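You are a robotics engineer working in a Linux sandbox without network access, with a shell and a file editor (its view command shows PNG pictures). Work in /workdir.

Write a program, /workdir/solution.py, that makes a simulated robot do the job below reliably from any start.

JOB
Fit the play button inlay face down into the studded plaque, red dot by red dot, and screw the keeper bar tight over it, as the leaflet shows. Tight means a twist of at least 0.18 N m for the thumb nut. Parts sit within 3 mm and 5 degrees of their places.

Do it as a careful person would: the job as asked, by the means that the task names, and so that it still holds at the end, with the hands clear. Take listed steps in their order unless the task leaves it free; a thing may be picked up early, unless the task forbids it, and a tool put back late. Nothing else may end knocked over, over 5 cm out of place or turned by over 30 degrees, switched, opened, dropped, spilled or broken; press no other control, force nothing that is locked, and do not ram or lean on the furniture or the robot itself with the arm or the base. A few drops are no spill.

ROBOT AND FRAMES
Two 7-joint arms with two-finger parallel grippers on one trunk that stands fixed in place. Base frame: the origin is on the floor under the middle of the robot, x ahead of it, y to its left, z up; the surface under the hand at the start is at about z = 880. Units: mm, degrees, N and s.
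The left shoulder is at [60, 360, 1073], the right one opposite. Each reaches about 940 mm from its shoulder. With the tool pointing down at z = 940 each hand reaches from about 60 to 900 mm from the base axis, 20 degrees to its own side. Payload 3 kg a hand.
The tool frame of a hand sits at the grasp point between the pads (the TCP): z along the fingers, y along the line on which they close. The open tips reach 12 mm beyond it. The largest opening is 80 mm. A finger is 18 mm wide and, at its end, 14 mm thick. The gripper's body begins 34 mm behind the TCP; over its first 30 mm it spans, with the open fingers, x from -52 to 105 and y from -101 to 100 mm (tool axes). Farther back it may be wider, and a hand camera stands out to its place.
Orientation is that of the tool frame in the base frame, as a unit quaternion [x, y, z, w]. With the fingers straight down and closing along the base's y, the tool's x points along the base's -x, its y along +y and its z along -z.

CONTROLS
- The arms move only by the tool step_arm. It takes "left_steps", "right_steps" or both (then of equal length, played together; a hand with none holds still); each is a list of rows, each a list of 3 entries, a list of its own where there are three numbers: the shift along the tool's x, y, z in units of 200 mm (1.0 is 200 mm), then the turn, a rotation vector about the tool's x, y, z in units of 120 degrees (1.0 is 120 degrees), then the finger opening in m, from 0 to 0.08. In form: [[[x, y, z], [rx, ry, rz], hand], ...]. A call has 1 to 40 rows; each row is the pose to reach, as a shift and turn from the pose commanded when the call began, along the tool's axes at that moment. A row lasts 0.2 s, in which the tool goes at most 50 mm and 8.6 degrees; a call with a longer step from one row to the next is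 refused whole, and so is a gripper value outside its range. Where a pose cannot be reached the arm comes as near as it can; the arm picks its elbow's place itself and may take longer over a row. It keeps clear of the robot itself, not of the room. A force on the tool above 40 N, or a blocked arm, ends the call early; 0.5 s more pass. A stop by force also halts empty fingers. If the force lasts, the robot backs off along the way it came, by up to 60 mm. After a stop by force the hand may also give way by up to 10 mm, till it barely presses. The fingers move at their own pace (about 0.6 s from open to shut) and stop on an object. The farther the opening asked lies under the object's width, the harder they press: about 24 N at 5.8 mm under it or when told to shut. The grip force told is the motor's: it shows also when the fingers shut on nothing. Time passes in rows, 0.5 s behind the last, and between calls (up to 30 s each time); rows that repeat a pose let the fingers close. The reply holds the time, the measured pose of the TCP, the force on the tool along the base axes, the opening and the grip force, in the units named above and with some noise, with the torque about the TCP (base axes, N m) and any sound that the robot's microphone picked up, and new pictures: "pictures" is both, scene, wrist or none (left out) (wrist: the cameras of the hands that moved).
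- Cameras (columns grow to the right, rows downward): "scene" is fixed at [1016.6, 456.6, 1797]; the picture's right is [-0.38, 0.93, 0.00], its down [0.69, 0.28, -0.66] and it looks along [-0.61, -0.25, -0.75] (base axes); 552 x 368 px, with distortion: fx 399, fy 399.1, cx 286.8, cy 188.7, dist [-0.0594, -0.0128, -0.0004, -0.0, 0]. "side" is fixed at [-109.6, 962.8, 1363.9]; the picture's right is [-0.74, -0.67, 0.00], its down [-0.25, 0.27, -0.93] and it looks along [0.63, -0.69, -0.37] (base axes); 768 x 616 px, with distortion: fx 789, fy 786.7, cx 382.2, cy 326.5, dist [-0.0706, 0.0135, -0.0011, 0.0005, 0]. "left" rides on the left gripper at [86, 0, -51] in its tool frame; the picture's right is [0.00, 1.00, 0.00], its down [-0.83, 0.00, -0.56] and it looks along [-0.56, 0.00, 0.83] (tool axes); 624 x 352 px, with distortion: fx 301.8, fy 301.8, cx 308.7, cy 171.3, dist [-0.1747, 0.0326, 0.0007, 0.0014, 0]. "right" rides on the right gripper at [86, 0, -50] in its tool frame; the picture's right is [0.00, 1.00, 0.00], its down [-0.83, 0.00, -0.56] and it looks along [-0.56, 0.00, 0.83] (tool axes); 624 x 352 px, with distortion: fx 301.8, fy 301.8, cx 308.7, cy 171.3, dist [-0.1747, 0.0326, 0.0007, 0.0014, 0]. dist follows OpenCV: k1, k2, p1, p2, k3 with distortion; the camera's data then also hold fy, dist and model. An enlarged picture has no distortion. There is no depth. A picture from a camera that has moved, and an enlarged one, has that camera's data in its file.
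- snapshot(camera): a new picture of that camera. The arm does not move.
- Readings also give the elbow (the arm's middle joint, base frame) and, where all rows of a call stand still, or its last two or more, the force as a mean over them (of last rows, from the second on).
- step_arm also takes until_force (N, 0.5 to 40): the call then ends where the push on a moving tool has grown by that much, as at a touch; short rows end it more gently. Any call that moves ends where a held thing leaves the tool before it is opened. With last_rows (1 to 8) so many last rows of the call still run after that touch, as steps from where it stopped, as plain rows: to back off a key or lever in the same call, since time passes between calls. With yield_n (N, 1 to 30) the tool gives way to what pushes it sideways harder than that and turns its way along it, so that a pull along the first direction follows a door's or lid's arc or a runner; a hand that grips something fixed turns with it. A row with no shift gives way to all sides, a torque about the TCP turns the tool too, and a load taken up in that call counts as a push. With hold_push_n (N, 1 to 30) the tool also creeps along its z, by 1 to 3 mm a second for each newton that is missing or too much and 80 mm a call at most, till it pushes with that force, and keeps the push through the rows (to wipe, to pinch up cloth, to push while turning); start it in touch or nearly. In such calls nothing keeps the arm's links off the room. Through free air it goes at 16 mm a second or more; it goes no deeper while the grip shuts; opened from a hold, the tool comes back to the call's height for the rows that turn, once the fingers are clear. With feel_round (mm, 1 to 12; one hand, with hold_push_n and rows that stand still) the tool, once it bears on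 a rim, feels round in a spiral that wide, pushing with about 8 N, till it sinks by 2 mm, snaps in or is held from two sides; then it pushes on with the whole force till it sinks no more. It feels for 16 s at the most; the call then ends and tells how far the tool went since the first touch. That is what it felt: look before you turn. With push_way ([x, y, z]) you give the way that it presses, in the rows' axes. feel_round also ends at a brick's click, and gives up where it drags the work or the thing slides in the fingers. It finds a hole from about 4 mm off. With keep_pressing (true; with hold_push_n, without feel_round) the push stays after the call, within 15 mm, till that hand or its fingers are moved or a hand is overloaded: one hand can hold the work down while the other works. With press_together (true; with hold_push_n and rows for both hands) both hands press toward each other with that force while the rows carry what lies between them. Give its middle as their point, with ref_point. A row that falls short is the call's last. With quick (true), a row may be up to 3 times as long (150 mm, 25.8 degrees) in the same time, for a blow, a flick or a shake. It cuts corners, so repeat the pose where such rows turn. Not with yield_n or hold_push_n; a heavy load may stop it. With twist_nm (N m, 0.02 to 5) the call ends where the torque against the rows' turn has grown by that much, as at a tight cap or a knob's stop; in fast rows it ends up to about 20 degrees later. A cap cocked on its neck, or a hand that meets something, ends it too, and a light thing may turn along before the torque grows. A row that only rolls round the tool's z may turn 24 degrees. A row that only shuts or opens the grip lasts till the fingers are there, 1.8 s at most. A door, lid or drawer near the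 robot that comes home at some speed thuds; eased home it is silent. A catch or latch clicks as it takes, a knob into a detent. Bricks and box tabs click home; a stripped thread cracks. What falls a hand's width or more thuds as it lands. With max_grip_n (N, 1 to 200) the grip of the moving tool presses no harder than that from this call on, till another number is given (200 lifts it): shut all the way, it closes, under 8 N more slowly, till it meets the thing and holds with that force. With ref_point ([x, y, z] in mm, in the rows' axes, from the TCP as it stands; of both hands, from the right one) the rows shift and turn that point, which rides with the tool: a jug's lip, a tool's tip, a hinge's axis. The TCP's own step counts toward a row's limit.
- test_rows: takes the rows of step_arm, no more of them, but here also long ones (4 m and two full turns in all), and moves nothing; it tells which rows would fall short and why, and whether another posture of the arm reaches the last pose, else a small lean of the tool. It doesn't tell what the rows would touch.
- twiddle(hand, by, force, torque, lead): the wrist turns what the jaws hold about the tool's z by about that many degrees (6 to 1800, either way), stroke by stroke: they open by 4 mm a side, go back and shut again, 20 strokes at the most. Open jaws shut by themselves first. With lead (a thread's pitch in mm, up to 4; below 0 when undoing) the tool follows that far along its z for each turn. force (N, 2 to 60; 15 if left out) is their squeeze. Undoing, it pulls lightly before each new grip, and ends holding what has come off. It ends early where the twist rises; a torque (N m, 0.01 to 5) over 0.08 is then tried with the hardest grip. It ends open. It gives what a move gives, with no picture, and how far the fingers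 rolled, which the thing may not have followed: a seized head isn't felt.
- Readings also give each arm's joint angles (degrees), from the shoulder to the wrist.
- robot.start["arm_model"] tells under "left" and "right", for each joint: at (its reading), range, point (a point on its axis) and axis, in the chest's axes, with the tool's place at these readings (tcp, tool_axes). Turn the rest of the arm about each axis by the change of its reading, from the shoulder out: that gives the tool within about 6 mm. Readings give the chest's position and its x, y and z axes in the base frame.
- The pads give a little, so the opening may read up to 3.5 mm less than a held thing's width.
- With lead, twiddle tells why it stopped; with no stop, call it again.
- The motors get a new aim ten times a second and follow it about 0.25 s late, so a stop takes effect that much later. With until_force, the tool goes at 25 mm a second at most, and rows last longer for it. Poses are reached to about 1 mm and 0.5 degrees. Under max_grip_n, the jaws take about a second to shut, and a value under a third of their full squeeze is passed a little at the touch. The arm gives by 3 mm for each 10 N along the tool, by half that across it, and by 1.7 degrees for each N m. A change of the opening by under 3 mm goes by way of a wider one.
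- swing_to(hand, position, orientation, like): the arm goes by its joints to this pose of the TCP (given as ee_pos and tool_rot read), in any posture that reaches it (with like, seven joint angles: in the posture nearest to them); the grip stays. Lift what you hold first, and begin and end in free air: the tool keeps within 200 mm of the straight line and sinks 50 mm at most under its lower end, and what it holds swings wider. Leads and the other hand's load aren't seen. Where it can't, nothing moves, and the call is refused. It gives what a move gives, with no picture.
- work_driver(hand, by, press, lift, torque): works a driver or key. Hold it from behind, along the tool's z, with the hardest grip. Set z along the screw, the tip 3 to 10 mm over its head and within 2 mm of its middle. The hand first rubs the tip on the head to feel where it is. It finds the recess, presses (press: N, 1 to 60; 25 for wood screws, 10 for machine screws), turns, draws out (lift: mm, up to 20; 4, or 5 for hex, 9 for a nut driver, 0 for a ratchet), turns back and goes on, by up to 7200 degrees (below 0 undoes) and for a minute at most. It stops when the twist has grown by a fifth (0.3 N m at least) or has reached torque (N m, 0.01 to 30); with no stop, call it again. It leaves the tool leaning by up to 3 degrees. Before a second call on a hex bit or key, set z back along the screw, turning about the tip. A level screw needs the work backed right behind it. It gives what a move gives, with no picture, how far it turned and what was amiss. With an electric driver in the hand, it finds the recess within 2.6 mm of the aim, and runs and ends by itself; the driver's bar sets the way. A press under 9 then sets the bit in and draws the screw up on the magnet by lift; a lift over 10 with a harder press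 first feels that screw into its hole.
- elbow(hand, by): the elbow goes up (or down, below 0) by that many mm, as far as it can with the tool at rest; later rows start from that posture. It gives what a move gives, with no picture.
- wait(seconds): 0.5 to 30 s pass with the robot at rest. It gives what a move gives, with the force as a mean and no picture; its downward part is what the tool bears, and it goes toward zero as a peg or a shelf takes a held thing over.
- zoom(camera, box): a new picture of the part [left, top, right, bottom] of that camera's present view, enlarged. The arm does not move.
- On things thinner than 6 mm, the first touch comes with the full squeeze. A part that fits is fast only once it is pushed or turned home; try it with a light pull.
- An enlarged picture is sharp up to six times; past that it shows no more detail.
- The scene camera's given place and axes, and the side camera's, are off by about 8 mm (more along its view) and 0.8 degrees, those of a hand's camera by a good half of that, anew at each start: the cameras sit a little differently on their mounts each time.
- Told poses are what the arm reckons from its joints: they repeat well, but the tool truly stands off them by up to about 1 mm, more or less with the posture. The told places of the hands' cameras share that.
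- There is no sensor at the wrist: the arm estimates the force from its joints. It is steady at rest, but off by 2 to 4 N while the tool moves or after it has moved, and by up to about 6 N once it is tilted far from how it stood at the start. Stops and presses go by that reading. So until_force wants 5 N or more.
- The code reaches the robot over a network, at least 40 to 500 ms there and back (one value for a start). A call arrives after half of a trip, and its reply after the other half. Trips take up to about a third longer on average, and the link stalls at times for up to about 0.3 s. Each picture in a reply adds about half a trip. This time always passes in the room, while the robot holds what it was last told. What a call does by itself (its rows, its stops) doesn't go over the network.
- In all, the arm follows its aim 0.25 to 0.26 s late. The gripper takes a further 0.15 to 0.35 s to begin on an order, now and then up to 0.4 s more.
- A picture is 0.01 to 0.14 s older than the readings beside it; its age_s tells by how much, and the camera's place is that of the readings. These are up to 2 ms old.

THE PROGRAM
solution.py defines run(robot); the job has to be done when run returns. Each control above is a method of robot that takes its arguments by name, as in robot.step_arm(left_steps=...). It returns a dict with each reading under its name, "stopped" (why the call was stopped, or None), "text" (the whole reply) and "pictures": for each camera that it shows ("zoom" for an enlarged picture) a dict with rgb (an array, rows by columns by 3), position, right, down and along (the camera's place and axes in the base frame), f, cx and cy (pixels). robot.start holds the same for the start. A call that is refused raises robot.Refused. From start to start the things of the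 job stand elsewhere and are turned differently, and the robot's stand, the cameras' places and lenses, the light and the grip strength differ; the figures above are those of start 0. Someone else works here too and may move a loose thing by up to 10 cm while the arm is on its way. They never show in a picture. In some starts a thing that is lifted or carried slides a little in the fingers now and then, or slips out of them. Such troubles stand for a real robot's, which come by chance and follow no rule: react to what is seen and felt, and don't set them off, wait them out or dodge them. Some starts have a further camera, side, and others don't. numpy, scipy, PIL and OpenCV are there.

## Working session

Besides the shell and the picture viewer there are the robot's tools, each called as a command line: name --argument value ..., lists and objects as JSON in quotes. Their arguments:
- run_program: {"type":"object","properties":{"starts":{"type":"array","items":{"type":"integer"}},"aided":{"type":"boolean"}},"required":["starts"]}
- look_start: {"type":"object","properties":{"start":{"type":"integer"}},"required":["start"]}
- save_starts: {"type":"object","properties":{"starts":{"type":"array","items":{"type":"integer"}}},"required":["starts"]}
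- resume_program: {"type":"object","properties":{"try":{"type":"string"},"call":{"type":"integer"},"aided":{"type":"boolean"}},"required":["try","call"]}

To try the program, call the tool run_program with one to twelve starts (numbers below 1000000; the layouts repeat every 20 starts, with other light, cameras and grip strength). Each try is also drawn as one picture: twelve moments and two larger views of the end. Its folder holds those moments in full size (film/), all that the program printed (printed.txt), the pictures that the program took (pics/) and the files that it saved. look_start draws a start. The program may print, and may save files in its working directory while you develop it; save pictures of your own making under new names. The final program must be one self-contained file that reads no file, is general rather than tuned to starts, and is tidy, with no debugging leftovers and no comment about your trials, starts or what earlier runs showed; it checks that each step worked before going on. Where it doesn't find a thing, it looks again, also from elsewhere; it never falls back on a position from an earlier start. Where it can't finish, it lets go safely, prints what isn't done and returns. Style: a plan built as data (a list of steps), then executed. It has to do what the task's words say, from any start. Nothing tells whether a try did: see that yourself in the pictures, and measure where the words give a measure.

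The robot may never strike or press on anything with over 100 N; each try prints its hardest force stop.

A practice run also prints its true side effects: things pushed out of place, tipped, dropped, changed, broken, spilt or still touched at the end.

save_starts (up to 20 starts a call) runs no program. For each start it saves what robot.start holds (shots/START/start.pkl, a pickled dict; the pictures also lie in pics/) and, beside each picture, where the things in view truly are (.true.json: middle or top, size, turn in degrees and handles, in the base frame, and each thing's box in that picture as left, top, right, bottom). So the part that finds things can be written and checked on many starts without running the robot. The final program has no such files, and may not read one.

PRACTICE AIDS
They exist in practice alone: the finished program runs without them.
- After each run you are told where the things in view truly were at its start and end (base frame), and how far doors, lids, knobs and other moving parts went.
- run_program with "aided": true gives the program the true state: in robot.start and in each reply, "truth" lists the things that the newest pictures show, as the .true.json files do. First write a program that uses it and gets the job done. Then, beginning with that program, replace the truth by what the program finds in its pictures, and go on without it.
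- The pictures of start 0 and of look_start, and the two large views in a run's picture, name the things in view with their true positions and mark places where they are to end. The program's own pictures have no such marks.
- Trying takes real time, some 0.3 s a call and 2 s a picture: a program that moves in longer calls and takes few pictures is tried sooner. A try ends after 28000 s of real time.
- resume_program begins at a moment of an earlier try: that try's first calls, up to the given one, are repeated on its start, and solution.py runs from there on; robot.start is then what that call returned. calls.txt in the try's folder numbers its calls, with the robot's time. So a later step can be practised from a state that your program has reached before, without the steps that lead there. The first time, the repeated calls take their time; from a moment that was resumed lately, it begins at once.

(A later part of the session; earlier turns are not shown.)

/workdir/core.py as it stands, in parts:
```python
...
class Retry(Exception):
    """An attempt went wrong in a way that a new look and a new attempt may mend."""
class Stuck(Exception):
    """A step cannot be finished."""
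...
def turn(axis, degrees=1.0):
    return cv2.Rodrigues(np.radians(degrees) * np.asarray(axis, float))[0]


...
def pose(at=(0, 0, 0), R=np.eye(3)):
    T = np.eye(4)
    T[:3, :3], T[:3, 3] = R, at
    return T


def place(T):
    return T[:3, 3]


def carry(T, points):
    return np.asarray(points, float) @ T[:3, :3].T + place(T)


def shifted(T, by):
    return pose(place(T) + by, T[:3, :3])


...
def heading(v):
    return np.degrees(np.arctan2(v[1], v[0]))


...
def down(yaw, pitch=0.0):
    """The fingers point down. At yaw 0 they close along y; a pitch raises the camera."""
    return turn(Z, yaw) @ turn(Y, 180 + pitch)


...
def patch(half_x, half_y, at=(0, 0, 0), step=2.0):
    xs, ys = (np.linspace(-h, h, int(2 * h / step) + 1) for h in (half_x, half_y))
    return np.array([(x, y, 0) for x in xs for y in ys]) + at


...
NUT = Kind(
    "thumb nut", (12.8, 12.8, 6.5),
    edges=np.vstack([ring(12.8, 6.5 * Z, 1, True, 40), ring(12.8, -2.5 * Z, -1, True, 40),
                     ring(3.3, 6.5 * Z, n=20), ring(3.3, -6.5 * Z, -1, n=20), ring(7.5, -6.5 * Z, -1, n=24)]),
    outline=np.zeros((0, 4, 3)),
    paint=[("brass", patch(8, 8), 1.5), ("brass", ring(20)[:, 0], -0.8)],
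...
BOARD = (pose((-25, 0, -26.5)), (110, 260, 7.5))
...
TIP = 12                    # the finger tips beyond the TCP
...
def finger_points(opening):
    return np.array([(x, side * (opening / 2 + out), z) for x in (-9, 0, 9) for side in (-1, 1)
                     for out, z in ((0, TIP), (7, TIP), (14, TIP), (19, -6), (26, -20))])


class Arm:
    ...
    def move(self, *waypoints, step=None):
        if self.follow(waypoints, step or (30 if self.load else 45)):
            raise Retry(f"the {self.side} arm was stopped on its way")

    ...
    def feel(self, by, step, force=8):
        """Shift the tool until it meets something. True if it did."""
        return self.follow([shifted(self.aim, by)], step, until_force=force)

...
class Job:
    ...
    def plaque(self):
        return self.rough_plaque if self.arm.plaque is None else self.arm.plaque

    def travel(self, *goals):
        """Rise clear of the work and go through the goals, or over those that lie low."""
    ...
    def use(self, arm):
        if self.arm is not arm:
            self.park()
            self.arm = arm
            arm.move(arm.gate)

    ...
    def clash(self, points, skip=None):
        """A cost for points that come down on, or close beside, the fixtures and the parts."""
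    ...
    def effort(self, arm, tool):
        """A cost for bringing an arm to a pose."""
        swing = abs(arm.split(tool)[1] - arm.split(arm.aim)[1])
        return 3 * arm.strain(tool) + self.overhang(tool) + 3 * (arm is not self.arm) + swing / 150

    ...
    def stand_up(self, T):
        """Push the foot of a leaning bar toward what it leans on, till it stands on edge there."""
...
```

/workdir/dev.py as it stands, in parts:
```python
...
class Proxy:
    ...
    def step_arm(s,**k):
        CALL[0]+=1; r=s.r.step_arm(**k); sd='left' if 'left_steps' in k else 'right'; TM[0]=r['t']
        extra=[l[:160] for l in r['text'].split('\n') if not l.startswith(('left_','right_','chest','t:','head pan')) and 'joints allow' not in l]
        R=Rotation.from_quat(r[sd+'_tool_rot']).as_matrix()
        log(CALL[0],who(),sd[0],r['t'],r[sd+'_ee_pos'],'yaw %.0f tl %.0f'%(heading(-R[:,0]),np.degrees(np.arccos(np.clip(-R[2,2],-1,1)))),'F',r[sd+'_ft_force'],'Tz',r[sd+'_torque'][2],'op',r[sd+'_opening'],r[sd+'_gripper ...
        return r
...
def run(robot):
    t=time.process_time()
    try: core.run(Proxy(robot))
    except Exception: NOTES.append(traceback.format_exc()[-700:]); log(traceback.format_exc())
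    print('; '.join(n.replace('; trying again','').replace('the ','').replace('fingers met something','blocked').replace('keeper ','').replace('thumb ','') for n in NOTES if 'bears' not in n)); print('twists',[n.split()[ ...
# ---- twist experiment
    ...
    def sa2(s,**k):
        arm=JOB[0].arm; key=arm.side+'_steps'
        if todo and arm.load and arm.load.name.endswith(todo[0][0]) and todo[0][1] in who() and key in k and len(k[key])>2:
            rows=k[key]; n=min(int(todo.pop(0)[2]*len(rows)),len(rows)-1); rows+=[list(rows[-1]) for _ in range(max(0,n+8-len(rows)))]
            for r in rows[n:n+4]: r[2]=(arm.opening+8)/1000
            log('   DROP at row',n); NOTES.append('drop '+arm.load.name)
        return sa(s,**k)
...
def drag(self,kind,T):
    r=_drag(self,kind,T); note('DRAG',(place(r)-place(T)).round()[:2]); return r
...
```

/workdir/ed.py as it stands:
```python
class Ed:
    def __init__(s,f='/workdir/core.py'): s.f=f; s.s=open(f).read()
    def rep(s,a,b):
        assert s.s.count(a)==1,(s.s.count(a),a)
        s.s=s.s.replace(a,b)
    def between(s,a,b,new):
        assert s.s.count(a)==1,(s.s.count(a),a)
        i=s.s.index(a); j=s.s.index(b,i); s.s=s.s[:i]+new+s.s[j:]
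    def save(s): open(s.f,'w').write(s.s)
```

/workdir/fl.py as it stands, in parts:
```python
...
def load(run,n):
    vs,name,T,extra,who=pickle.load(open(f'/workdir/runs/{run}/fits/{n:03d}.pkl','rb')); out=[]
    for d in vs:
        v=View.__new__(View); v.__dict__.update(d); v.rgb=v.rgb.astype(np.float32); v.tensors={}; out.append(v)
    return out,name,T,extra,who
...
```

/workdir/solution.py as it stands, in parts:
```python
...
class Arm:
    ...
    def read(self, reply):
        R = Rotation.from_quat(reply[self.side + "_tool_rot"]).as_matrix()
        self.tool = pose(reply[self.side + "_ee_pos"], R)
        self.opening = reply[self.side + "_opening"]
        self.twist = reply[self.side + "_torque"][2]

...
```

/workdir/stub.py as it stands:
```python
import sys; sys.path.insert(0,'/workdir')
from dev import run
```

```bash
cd /workdir; sed -i "s/and 'joints allow' not in l\]/and 'joints allow' not in l and 'stops so far' not in l]/" dev.py; cat > e1.py <<'EOF'
from ed import Ed
e=Ed()
e.between('''    def drag(self, kind, T):''','''    # ---- putting down''','''    def drag(self, kind, T):
        """Slide a part into the open, under the shut finger tips. Gives the pose that it should come to lie in."""
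        flat = pose(place(T), turn(Z, heading(T[:3, 0])))
        body = carry(flat, patch(kind.half[0] - 2, kind.half[1] - 2, -Z, step=5))
        grips = [carry(tool, finger_points(width + 20)) + 2 * Z for tool, width, _ in self.grips(kind, flat)]

        def cost(way):
            x, y, _ = carry(inv(self.plaque @ BOARD[0]), place(T) + way)
            brink = 200 * (x < 15 - BOARD[1][0] and way @ self.plaque[:3, 0] < 0)       # the bench ends there
            stray = max(abs(x) - BOARD[1][0] + 20, abs(y) - BOARD[1][1] + 20, 0)
            path = sum(self.clash(body + share * way) for share in (0.25, 0.5, 0.75, 1))
            return path + min(self.clash(points + way) for points in grips) + brink + (stray + norm(way)) / 5

        way = min((length * turn(Z, yaw) @ X for length in (16, 26, 40) for yaw in range(0, 360, 15)), key=cost)
        tools = [pose(place(T) + TIP * Z, down(heading(T[:3, 0]) + yaw)) for yaw in (90, -90)]
        arm, tool = min(product(self.arms.values(), tools), key=lambda option: self.effort(*option))
        self.use(arm)
        arm.grip = 0
        self.travel(tool)
        if not arm.feel(place(tool) - place(arm.aim), 3, force=6):
            raise Retry(f"the {kind.name} is not felt where it was")
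        pressed = shifted(arm.aim, -2.5 * Z)        # the arm's give makes about 8 N of that
        arm.move(pressed, shifted(pressed, 1.4 * way), step=2.5)        # the tips outrun the part
        self.travel(arm.aim)
        return shifted(flat, way)

''')
e.rep('''    def clash(self, points, skip=None):
        """A cost for points that come down on, or close beside, the fixtures and the parts."""''','''    def clash(self, points):
        """A cost for points that come down on, or close beside, the fixtures and the other parts."""''')
e.rep(''' for kind, T in self.loose if skip is None or norm(place(T) - place(skip)) > 18]''',''' for kind, T in self.loose]''')
e.rep('self.clash(points, skip=T)','self.clash(points)')
e.rep('''        self.loose = [(k, P) for k, P in self.loose if k is not kind or norm(place(P) - place(T)) > 25]
''','')
e.rep('''            raise Stuck(f"the {kind.name} is not to be seen")
        return found
''','''            raise Stuck(f"the {kind.name} is not to be seen")
        self.loose = [(k, T) for k, T in self.loose if k is not kind or k is NUT and norm(place(T) - place(found)) > 25]
        return found
''')
e.rep('''of the parts that were last seen lying about''','''of the other parts, as last seen lying about''')
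e.rep('''                    self.stand_up(T)
''','''                    failed.append(T)
                    self.stand_up(T)
''')
e.save()
EOF
python e1.py; awk 'length>120{print FILENAME": "FNR": "length}' core.py; python - <<'EOF'
import json,random
random.seed(3)
def nat(kind,n): 
    return [[kind,"insert>travel",round(random.choice([random.uniform(0,.35),random.uniform(0,.35),random.uniform(.3,.95)]),2)] for _ in range(n)]
d={
"160":[5,["bar","at",-25,-100,0,8],["bar","at",-10,-94,0,8],["bar","at",-25,175,0,8]],
"165":[4,["inlay","at",-25,113,0,10]],
"173":[5,["bar","at",100,0,90,5],["bar","at",20,0,90,25],["bar","at",0,-40,0,25]],
"175":[5,["bar","at",0,-72,0,25],["bar","at",64,0,90,20],["bar","at",-25,-120,45,20]],
"166":[5]+nat("bar",7),"169":[5]+nat("bar",7),"177":[5]+nat("bar",7),"179":[5]+nat("bar",7),
}
print(d["166"]); json.dump(d,open('drops.json','w'))
EOF
cp stub.py solution.py
```

```text
[5, ['bar', 'insert>travel', 0.54], ['bar', 'insert>travel', 0.2], ['bar', 'insert>travel', 0.08], ['bar', 'insert>travel', 0.19], ['bar', 'insert>travel', 0.05], ['bar', 'insert>travel', 0.34], ['bar', 'insert>travel', 0.27]]
```

run_program --starts '[160,165,173,175,166,169,177,179]' --aided true

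```text
start 160: the program ran to its end; ended at 513 s after 273 calls; force stops 0; side effects: none; picture: runs/022_start160/film.png
truly, at the start (base frame, mm): play button inlay middle [555.0, 195.0, 908.0], turned -90.0 degrees; keeper bar middle [568.0, -96.0, 899.0], turned 179.0 degrees; thumb nut middle [555.0, -236.0, 901.0], turned 50.0 degrees; thumb nut middle [462.0, -227.0, 901.0], turned -152.0 degrees; paint pyramid middle [626.0, -430.0, 903.0], turned -91.0 degrees; painted plaque middle [689.0, -473.0, 936.0], turned -90.0 degrees; mixing cup middle [725.0, 115.0, 908.0], turned -90.0 degrees; glue gun switch middle [893.0, 165.0, 1001.0], slid to 0.0 (shut 0.0, open 8.0); paint pyramid middle [643.0, -535.0, 903.0], turned -79.0 degrees; lid middle [900.0, 285.0, 1008.0], turned -80.0 degrees; paint pyramid middle [748.0, -420.0, 903.0], turned -52.0 degrees; hot glue gun middle [874.0, 165.0, 949.0], turned 180.0 degrees; resin mould middle [740.0, 275.0, 888.0], turned -90.0 degrees; glue gun trigger middle [879.0, 165.0, 935.0], slid to -0.0 (shut 0.0, open 10.0); studded plaque middle [555.0, 20.0, 918.0], turned -90.0 degrees; button kit board middle [555.0, 20.0, 892.0], turned -90.0 degrees
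truly, at the end (base frame, mm): play button inlay middle [581.0, 20.0, 910.0], turned -90.0 degrees; keeper bar middle [580.0, 20.0, 920.0], turned 89.0 degrees; thumb nut middle [555.0, -236.0, 901.0], turned 50.0 degrees; thumb nut middle [462.0, -227.0, 901.0], turned -152.0 degrees; play button leaflet middle [563.0, 560.0, 1013.0], turned -85.0 degrees; paint pyramid middle [626.0, -430.0, 903.0], turned -91.0 degrees; painted plaque middle [689.0, -473.0, 936.0], turned -90.0 degrees; paint pyramid middle [643.0, -535.0, 903.0], turned -79.0 degrees; paint pyramid middle [748.0, -420.0, 903.0], turned -52.0 degrees; lid middle [735.0, 585.0, 936.0], turned -90.0 degrees
truly, parts that move: glue gun switch slides from 0 (shut) to 8 (open) mm: 0 at the start, 0 to 0 on the way, 0 at the end; glue gun trigger slides from 0 (shut) to 10 (open) mm: -0 at the start, -0 to -0 on the way, -0 at the end
[129s] PLACED bar -25 -100 0; [152s] hand met something over bar; [176s] hand met something over bar; [210s] DRAG [  0. -26.]; [235s] PLACED bar -10 -94 0; [262s] hand met something over bar; [285s] hand met something over bar; [320s] DRAG [-20. -35.]; [347s] PLACED bar -25 175 0; [382s] blocked beside bar; [428s] blocked beside bar; [470s] DRAG [-25.   7.]
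twists [] t 513.4 cpu 117

start 165: the program ran to its end; ended at 264 s after 136 calls; force stops 0; side effects: none; picture: runs/022_start165/film.png
truly, at the start (base frame, mm): play button inlay middle [505.0, 195.0, 908.0], turned -90.0 degrees; keeper bar middle [505.0, -115.0, 899.0], turned 0.0 degrees; thumb nut middle [401.0, -170.0, 901.0], turned -68.0 degrees; thumb nut middle [568.0, -239.0, 901.0], turned -34.0 degrees; studded plaque middle [505.0, 20.0, 918.0], turned -90.0 degrees; button kit board middle [505.0, 20.0, 892.0], turned -90.0 degrees; mixing cup middle [675.0, 115.0, 908.0], turned -90.0 degrees; paint pyramid middle [576.0, -430.0, 903.0], turned -91.0 degrees; painted plaque middle [639.0, -473.0, 936.0], turned -90.0 degrees; resin mould middle [690.0, 275.0, 888.0], turned -90.0 degrees; glue gun switch middle [843.0, 165.0, 1001.0], slid to 0.0 (shut 0.0, open 8.0); paint pyramid middle [698.0, -420.0, 903.0], turned -52.0 degrees; paint pyramid middle [593.0, -535.0, 903.0], turned -79.0 degrees; hot glue gun middle [824.0, 165.0, 949.0], turned 180.0 degrees; glue gun trigger middle [829.0, 165.0, 935.0], slid to -0.0 (shut 0.0, open 10.0); lid middle [850.0, 285.0, 1008.0], turned -80.0 degrees
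truly, at the end (base frame, mm): play button inlay middle [530.0, 20.0, 910.0], turned -90.0 degrees; keeper bar middle [505.0, -115.0, 899.0], turned 0.0 degrees; thumb nut middle [401.0, -170.0, 901.0], turned -68.0 degrees; thumb nut middle [568.0, -239.0, 901.0], turned -34.0 degrees; play button leaflet middle [511.0, 533.0, 1013.0], turned -98.0 degrees; painted plaque middle [639.0, -473.0, 936.0], turned -90.0 degrees; paint pyramid middle [576.0, -430.0, 903.0], turned -91.0 degrees; paint pyramid middle [593.0, -535.0, 903.0], turned -79.0 degrees; paint pyramid middle [698.0, -420.0, 903.0], turned -52.0 degrees; lid middle [685.0, 585.0, 936.0], turned -90.0 degrees; paint pyramid middle [717.0, -534.0, 903.0], turned -82.0 degrees; resin mould middle [690.0, 275.0, 888.0], turned -90.0 degrees; glitter jar middle [685.0, 585.0, 909.0], turned -90.0 degrees
truly, parts that move: glue gun switch slides from 0 (shut) to 8 (open) mm: 0 at the start, 0 to 0 on the way, 0 at the end; glue gun trigger slides from 0 (shut) to 10 (open) mm: -0 at the start, -0 to -0 on the way, -0 at the end
[85s] PLACED inlay -25 113 0; [115s] hand met something over inlay; [152s] blocked beside inlay; [188s] blocked beside inlay; [222s] DRAG [-13.  23.]
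twists [] t 264.3 cpu 62

start 173: the program ran to its end; ended at 399 s after 184 calls; force stops 0; side effects: none; picture: runs/022_start173/film.png
truly, at the start (base frame, mm): play button inlay middle [505.0, 145.0, 908.0], turned -90.0 degrees; keeper bar middle [505.0, -165.0, 899.0], turned 0.0 degrees; thumb nut middle [416.0, -261.0, 901.0], turned -45.0 degrees; thumb nut middle [571.0, -309.0, 886.0], turned -23.0 degrees; paint pyramid middle [576.0, -480.0, 903.0], turned -91.0 degrees; studded plaque middle [505.0, -30.0, 918.0], turned -90.0 degrees; painted plaque middle [639.0, -523.0, 936.0], turned -90.0 degrees; mixing cup middle [675.0, 65.0, 908.0], turned -90.0 degrees; button kit board middle [505.0, -30.0, 892.0], turned -90.0 degrees; paint pyramid middle [593.0, -585.0, 903.0], turned -79.0 degrees; resin mould middle [690.0, 225.0, 888.0], turned -90.0 degrees; paint pyramid middle [698.0, -470.0, 903.0], turned -52.0 degrees; glue gun switch middle [843.0, 115.0, 1001.0], slid to 0.0 (shut 0.0, open 8.0); hot glue gun middle [824.0, 115.0, 949.0], turned 180.0 degrees; lid middle [850.0, 235.0, 1008.0], turned -80.0 degrees; glue gun trigger middle [829.0, 115.0, 935.0], slid to -0.0 (shut 0.0, open 10.0)
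truly, at the end (base frame, mm): play button inlay middle [530.0, -30.0, 910.0], turned -90.0 degrees; keeper bar middle [626.0, -30.0, 884.0], turned -90.0 degrees; thumb nut middle [416.0, -261.0, 901.0], turned -45.0 degrees; thumb nut middle [571.0, -309.0, 886.0], turned -23.0 degrees; play button leaflet middle [501.0, 502.0, 1013.0], turned -92.0 degrees; painted plaque middle [639.0, -523.0, 936.0], turned -90.0 degrees; paint pyramid middle [576.0, -480.0, 903.0], turned -91.0 degrees; lid middle [685.0, 535.0, 936.0], turned -90.0 degrees; paint pyramid middle [593.0, -585.0, 903.0], turned -79.0 degrees; paint pyramid middle [698.0, -470.0, 903.0], turned -52.0 degrees; glitter jar middle [685.0, 535.0, 909.0], turned -90.0 degrees
truly, parts that move: glue gun switch slides from 0 (shut) to 8 (open) mm: 0 at the start, 0 to 0 on the way, 0 at the end; glue gun trigger slides from 0 (shut) to 10 (open) mm: -0 at the start, -0 to -0 on the way, -0 at the end
[133s] PLACED bar 100 0 90; [162s] hand met something over bar; [201s] hand met something over bar; [242s] bar is not felt where it was; [391s] Stopped: bar is not to be seen. Not done: lay bar over studs
twists [] t 399.2 cpu 107

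start 175: the program ran to its end; ended at 754 s after 369 calls; force stops 0; side effects: none; picture: runs/022_start175/film.png
truly, at the start (base frame, mm): play button inlay middle [605.0, 245.0, 908.0], turned -90.0 degrees; keeper bar middle [553.0, -119.0, 899.0], turned -115.0 degrees; thumb nut middle [595.0, 174.0, 901.0], turned 96.0 degrees; thumb nut middle [660.0, -43.0, 901.0], turned 157.0 degrees; paint pyramid middle [676.0, -380.0, 903.0], turned -91.0 degrees; painted plaque middle [739.0, -423.0, 936.0], turned -90.0 degrees; studded plaque middle [605.0, 70.0, 918.0], turned -90.0 degrees; paint pyramid middle [798.0, -370.0, 903.0], turned -52.0 degrees; button kit board middle [605.0, 70.0, 892.0], turned -90.0 degrees; mixing cup middle [775.0, 165.0, 908.0], turned -90.0 degrees; cork mat middle [850.0, -25.0, 882.0], turned -89.0 degrees; resin mould middle [790.0, 325.0, 888.0], turned -90.0 degrees; paint pyramid middle [693.0, -485.0, 903.0], turned -79.0 degrees; play button leaflet middle [609.0, 607.0, 1013.0], turned -91.0 degrees; paint pyramid middle [817.0, -484.0, 903.0], turned -82.0 degrees; glue gun switch middle [943.0, 215.0, 1001.0], slid to 0.0 (shut 0.0, open 8.0)
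truly, at the end (base frame, mm): play button inlay middle [631.0, 71.0, 910.0], turned -90.0 degrees; keeper bar middle [600.0, -41.0, 899.0], turned -180.0 degrees; thumb nut middle [595.0, 174.0, 901.0], turned 96.0 degrees; thumb nut middle [665.0, -66.0, 901.0], turned 160.0 degrees; play button leaflet middle [609.0, 607.0, 1013.0], turned -91.0 degrees; paint pyramid middle [676.0, -380.0, 903.0], turned -91.0 degrees; painted plaque middle [739.0, -423.0, 936.0], turned -90.0 degrees; paint pyramid middle [693.0, -485.0, 903.0], turned -79.0 degrees
truly, parts that move: glue gun switch slides from 0 (shut) to 8 (open) mm: 0 at the start, 0 to 0 on the way, 0 at the end; glue gun trigger slides from 0 (shut) to 10 (open) mm: -0 at the start, -0 to -0 on the way, -0 at the end
[134s] PLACED bar 0 -72 0; [158s] hand met something over bar; [182s] hand met something over bar; [215s] DRAG [-25.   7.]; [228s] hand met something over bar; [252s] hand met something over bar; [284s] DRAG [-14.   8.]; [296s] hand met something over bar; [320s] hand met something over bar; [353s] DRAG [-14.   8.]; [366s] hand met something over bar; [390s] hand met something over bar; [425s] DRAG [  0. -40.]; [458s] blocked beside bar; [487s] blocked beside bar; [516s] bar is not felt where it was; [543s] hand met something over bar; [568s] hand met something over bar; [602s] DRAG [-18. -18.]; [635s] blocked beside bar; [664s] blocked beside bar; [698s] DRAG [-16.   0.]; [714s] blocked beside bar; [747s] blocked beside bar; [748s] Stopped: bar could not be put in place. Not done: lay bar over studs
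twists [] t 753.8 cpu 198

start 166: the program ran to its end; ended at 451 s after 261 calls; force stops 0; side effects: none; picture: runs/022_start166/film.png
truly, at the start (base frame, mm): play button inlay middle [655.0, 195.0, 908.0], turned -90.0 degrees; keeper bar middle [655.0, -115.0, 899.0], turned 0.0 degrees; thumb nut middle [758.0, -257.0, 886.0], turned 5.0 degrees; thumb nut middle [570.0, -180.0, 901.0], turned -55.0 degrees; studded plaque middle [655.0, 20.0, 918.0], turned -90.0 degrees; mixing cup middle [825.0, 115.0, 908.0], turned -90.0 degrees; button kit board middle [655.0, 20.0, 892.0], turned -90.0 degrees; resin mould middle [840.0, 275.0, 888.0], turned -90.0 degrees; paint pyramid middle [726.0, -430.0, 903.0], turned -91.0 degrees; play button leaflet middle [648.0, 512.0, 1013.0], turned -87.0 degrees; glue gun switch middle [993.0, 165.0, 1001.0], slid to 0.0 (shut 0.0, open 8.0); lid middle [1000.0, 285.0, 1008.0], turned -80.0 degrees; painted plaque middle [789.0, -473.0, 936.0], turned -90.0 degrees; hot glue gun middle [974.0, 165.0, 949.0], turned 180.0 degrees; glue gun trigger middle [979.0, 165.0, 935.0], slid to -0.0 (shut 0.0, open 10.0); resin bottle middle [1000.0, 285.0, 946.0], turned -80.0 degrees
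truly, at the end (base frame, mm): play button inlay middle [680.0, 20.0, 910.0], turned -90.0 degrees; keeper bar middle [680.0, 20.0, 920.0], turned -90.0 degrees; thumb nut middle [758.0, -257.0, 886.0], turned 5.0 degrees; thumb nut middle [570.0, -180.0, 901.0], turned -55.0 degrees; play button leaflet middle [652.0, 515.0, 1013.0], turned -86.0 degrees; paint pyramid middle [726.0, -430.0, 903.0], turned -91.0 degrees; painted plaque middle [789.0, -473.0, 936.0], turned -90.0 degrees
truly, parts that move: glue gun switch slides from 0 (shut) to 8 (open) mm: 0 at the start, 0 to 0 on the way, 0 at the end; glue gun trigger slides from 0 (shut) to 10 (open) mm: -0 at the start, -0 to -0 on the way, -0 at the end
drop bar; [128s] bar left fingers; drop bar; [169s] bar left fingers; drop bar; [216s] bar left fingers; drop bar; [264s] bar left fingers; drop bar; [308s] bar left fingers; drop bar; [350s] bar left fingers; drop bar; [396s] bar left fingers
twists [] t 451.3 cpu 95

start 169: the program ran to its end; ended at 398 s after 248 calls; force stops 0; side effects: none; picture: runs/022_start169/film.png
truly, at the start (base frame, mm): play button inlay middle [505.0, 245.0, 908.0], turned -90.0 degrees; keeper bar middle [505.0, -65.0, 899.0], turned 0.0 degrees; thumb nut middle [496.0, -200.0, 892.0], turned 22.0 degrees; thumb nut middle [428.0, 185.0, 901.0], turned -60.0 degrees; lid middle [850.0, 335.0, 1008.0], turned -80.0 degrees; glue gun switch middle [843.0, 215.0, 1001.0], slid to 0.0 (shut 0.0, open 8.0); mixing cup middle [675.0, 165.0, 908.0], turned -90.0 degrees; resin mould middle [690.0, 325.0, 888.0], turned -90.0 degrees; hot glue gun middle [824.0, 215.0, 949.0], turned 180.0 degrees; studded plaque middle [505.0, 70.0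, 918.0], turned -90.0 degrees; glue gun trigger middle [829.0, 215.0, 935.0], slid to -0.0 (shut 0.0, open 10.0); paint pyramid middle [576.0, -380.0, 903.0], turned -91.0 degrees; resin bottle middle [850.0, 335.0, 946.0], turned -80.0 degrees; button kit board middle [505.0, 70.0, 892.0], turned -90.0 degrees; painted plaque middle [639.0, -423.0, 936.0], turned -90.0 degrees; paint pyramid middle [698.0, -370.0, 903.0], turned -52.0 degrees
truly, at the end (base frame, mm): play button inlay middle [531.0, 70.0, 910.0], turned -90.0 degrees; keeper bar middle [530.0, 70.0, 920.0], turned -90.0 degrees; thumb nut middle [496.0, -200.0, 892.0], turned 22.0 degrees; thumb nut middle [428.0, 185.0, 901.0], turned -60.0 degrees; painted plaque middle [639.0, -423.0, 936.0], turned -90.0 degrees; play button leaflet middle [497.0, 610.0, 1013.0], turned -89.0 degrees; paint pyramid middle [576.0, -380.0, 903.0], turned -91.0 degrees; paint pyramid middle [593.0, -485.0, 903.0], turned -79.0 degrees; paint pyramid middle [698.0, -370.0, 903.0], turned -52.0 degrees; resin mould middle [690.0, 325.0, 888.0], turned -90.0 degrees; paint pyramid middle [717.0, -484.0, 903.0], turned -82.0 degrees; lid middle [685.0, 635.0, 936.0], turned -90.0 degrees; lid middle [850.0, 335.0, 1008.0], turned -80.0 degrees
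truly, parts that move: glue gun switch slides from 0 (shut) to 8 (open) mm: 0 at the start, 0 to 0 on the way, 0 at the end; glue gun trigger slides from 0 (shut) to 10 (open) mm: -0 at the start, -0 to -0 on the way, -0 at the end
[102s] bar is no longer where it was; drop bar; [138s] bar left fingers; drop bar; [176s] bar left fingers; drop bar; [210s] bar left fingers; drop bar; [244s] bar left fingers; drop bar; [283s] bar left fingers; drop bar; [316s] bar left fingers; drop bar; [350s] bar left fingers
twists [] t 398.2 cpu 91

start 177: the program ran to its end; ended at 547 s after 295 calls; force stops 0; side effects: none; picture: runs/022_start177/film.png
truly, at the start (base frame, mm): play button inlay middle [555.0, 95.0, 908.0], turned -90.0 degrees; keeper bar middle [595.0, -254.0, 899.0], turned -128.0 degrees; thumb nut middle [511.0, -331.0, 901.0], turned 66.0 degrees; thumb nut middle [475.0, -282.0, 901.0], turned -28.0 degrees; studded plaque middle [555.0, -80.0, 918.0], turned -90.0 degrees; button kit board middle [555.0, -80.0, 892.0], turned -90.0 degrees; mixing cup middle [725.0, 15.0, 908.0], turned -90.0 degrees; paint pyramid middle [626.0, -530.0, 903.0], turned -91.0 degrees; painted plaque middle [689.0, -573.0, 936.0], turned -90.0 degrees; glue gun switch middle [893.0, 65.0, 1001.0], slid to 0.0 (shut 0.0, open 8.0); resin mould middle [740.0, 175.0, 888.0], turned -90.0 degrees; hot glue gun middle [874.0, 65.0, 949.0], turned 180.0 degrees; glue gun trigger middle [879.0, 65.0, 935.0], slid to -0.0 (shut 0.0, open 10.0); paint pyramid middle [643.0, -635.0, 903.0], turned -79.0 degrees; lid middle [900.0, 185.0, 1008.0], turned -80.0 degrees; cork mat middle [800.0, -175.0, 882.0], turned -89.0 degrees
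truly, at the end (base frame, mm): play button inlay middle [581.0, -80.0, 910.0], turned -90.0 degrees; keeper bar middle [581.0, -80.0, 920.0], turned -90.0 degrees; thumb nut middle [511.0, -331.0, 901.0], turned 66.0 degrees; thumb nut middle [475.0, -282.0, 901.0], turned -28.0 degrees; play button leaflet middle [535.0, 431.0, 1013.0], turned -90.0 degrees; paint pyramid middle [626.0, -530.0, 903.0], turned -91.0 degrees; lid middle [735.0, 485.0, 936.0], turned -90.0 degrees; painted plaque middle [689.0, -573.0, 936.0], turned -90.0 degrees; glitter jar middle [735.0, 485.0, 909.0], turned -90.0 degrees
truly, parts that move: glue gun switch slides from 0 (shut) to 8 (open) mm: 0 at the start, 0 to 0 on the way, 0 at the end; glue gun trigger slides from 0 (shut) to 10 (open) mm: -0 at the start, -0 to -0 on the way, -0 at the end
drop bar; [140s] bar left fingers; drop bar; [266s] bar left fingers; drop bar; [302s] bar left fingers; drop bar; [339s] bar left fingers; drop bar; [380s] bar left fingers; drop bar; [450s] bar left fingers; drop bar; [493s] bar left fingers
twists [] t 547.3 cpu 118

start 179: the program ran to its end; ended at 446 s after 227 calls; force stops 0; side effects: none; picture: runs/022_start179/film.png
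truly, at the start (base frame, mm): play button inlay middle [605.0, 145.0, 908.0], turned -90.0 degrees; keeper bar middle [640.0, -227.0, 899.0], turned -22.0 degrees; thumb nut middle [527.0, -211.0, 901.0], turned -152.0 degrees; thumb nut middle [646.0, -317.0, 886.0], turned 124.0 degrees; studded plaque middle [605.0, -30.0, 918.0], turned -90.0 degrees; button kit board middle [605.0, -30.0, 892.0], turned -90.0 degrees; paint pyramid middle [676.0, -480.0, 903.0], turned -91.0 degrees; painted plaque middle [739.0, -523.0, 936.0], turned -90.0 degrees; mixing cup middle [775.0, 65.0, 908.0], turned -90.0 degrees; paint pyramid middle [693.0, -585.0, 903.0], turned -79.0 degrees
truly, at the end (base frame, mm): play button inlay middle [631.0, -30.0, 910.0], turned -90.0 degrees; keeper bar middle [630.0, -31.0, 920.0], turned 90.0 degrees; thumb nut middle [527.0, -211.0, 901.0], turned -152.0 degrees; thumb nut middle [646.0, -317.0, 886.0], turned 124.0 degrees; play button leaflet middle [593.0, 488.0, 1013.0], turned -91.0 degrees; paint pyramid middle [676.0, -480.0, 903.0], turned -91.0 degrees; painted plaque middle [739.0, -523.0, 936.0], turned -90.0 degrees; paint pyramid middle [693.0, -585.0, 903.0], turned -79.0 degrees
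truly, parts that move: glue gun switch slides from 0 (shut) to 8 (open) mm: 0 at the start, 0 to 0 on the way, 0 at the end; glue gun trigger slides from 0 (shut) to 10 (open) mm: -0 at the start, -0 to -0 on the way, -0 at the end
drop bar; [136s] bar left fingers; drop bar; [180s] bar left fingers; drop bar; [225s] bar left fingers; drop bar; [303s] bar left fingers; drop bar; [345s] bar left fingers; drop bar; [391s] bar left fingers; drop bar; [434s] bar left fingers
twists [] t 445.6 cpu 78
```

```bash
cd /workdir; cat > e1.py <<'EOF'
from ed import Ed
e=Ed()
e.rep('''    def clash(self, points):
        """A cost for points that come down on, or close beside, the fixtures and the other parts."""''','''    def clash(self, points, loose=True):
        """A cost for points that come down on, or close beside, the fixtures and the other parts."""''')
e.rep(''' for kind, T in self.loose]''',''' for kind, T in self.loose if loose]''')
e.rep('self.clash(body + share * way) for','self.clash(body + share * way, loose=False) for')
e.rep('''        play = seat.play if norm(place(T) - place(self.plaque @ seat.pose)) < 9 else 12
''','''        crowded = failed or norm(place(T) - place(self.plaque @ seat.pose)) < 9
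        play = 5 if crowded and lie == "flat" else 12
''')
e.rep('''                if sum(norm(place(F) - place(T)) < 40 for F in failed) >= 2:
''','''                failed = [F for F in failed if norm(place(F) - place(T)) < 40]
                if len(failed) >= 2:
''')
e.save()
EOF
python e1.py; python - <<'EOF'
import json,random
random.seed(5)
def nat(kind,n): 
    return [[kind,"insert>travel",round(random.choice([random.uniform(0,.35),random.uniform(.3,.95)]),2)] for _ in range(n)]
d={
"195":[5,["bar","at",0,-72,0,25],["bar","at",64,0,90,20],["bar","at",-25,-120,45,20]],
"180":[6]+nat("nut",8),"182":[6]+nat("nut",8),"184":[6]+nat("nut",8),"187":[6]+nat("nut",8),"190":[6]+nat("nut",8),
"183":[4]+nat("inlay",6),"188":[4]+nat("inlay",6),"192":[4]+nat("inlay",6),"196":[4]+nat("inlay",6),
}
json.dump(d,open('drops.json','w'))
s=open('dev.py').read().replace("; NOTES.append('drop '+arm.load.name)","").replace(".replace('keeper ','')",".replace(' left fingers','!').replace('keeper ','')"); open('dev.py','w').write(s)
EOF
cp stub.py solution.py
```

```text
(no output)
```

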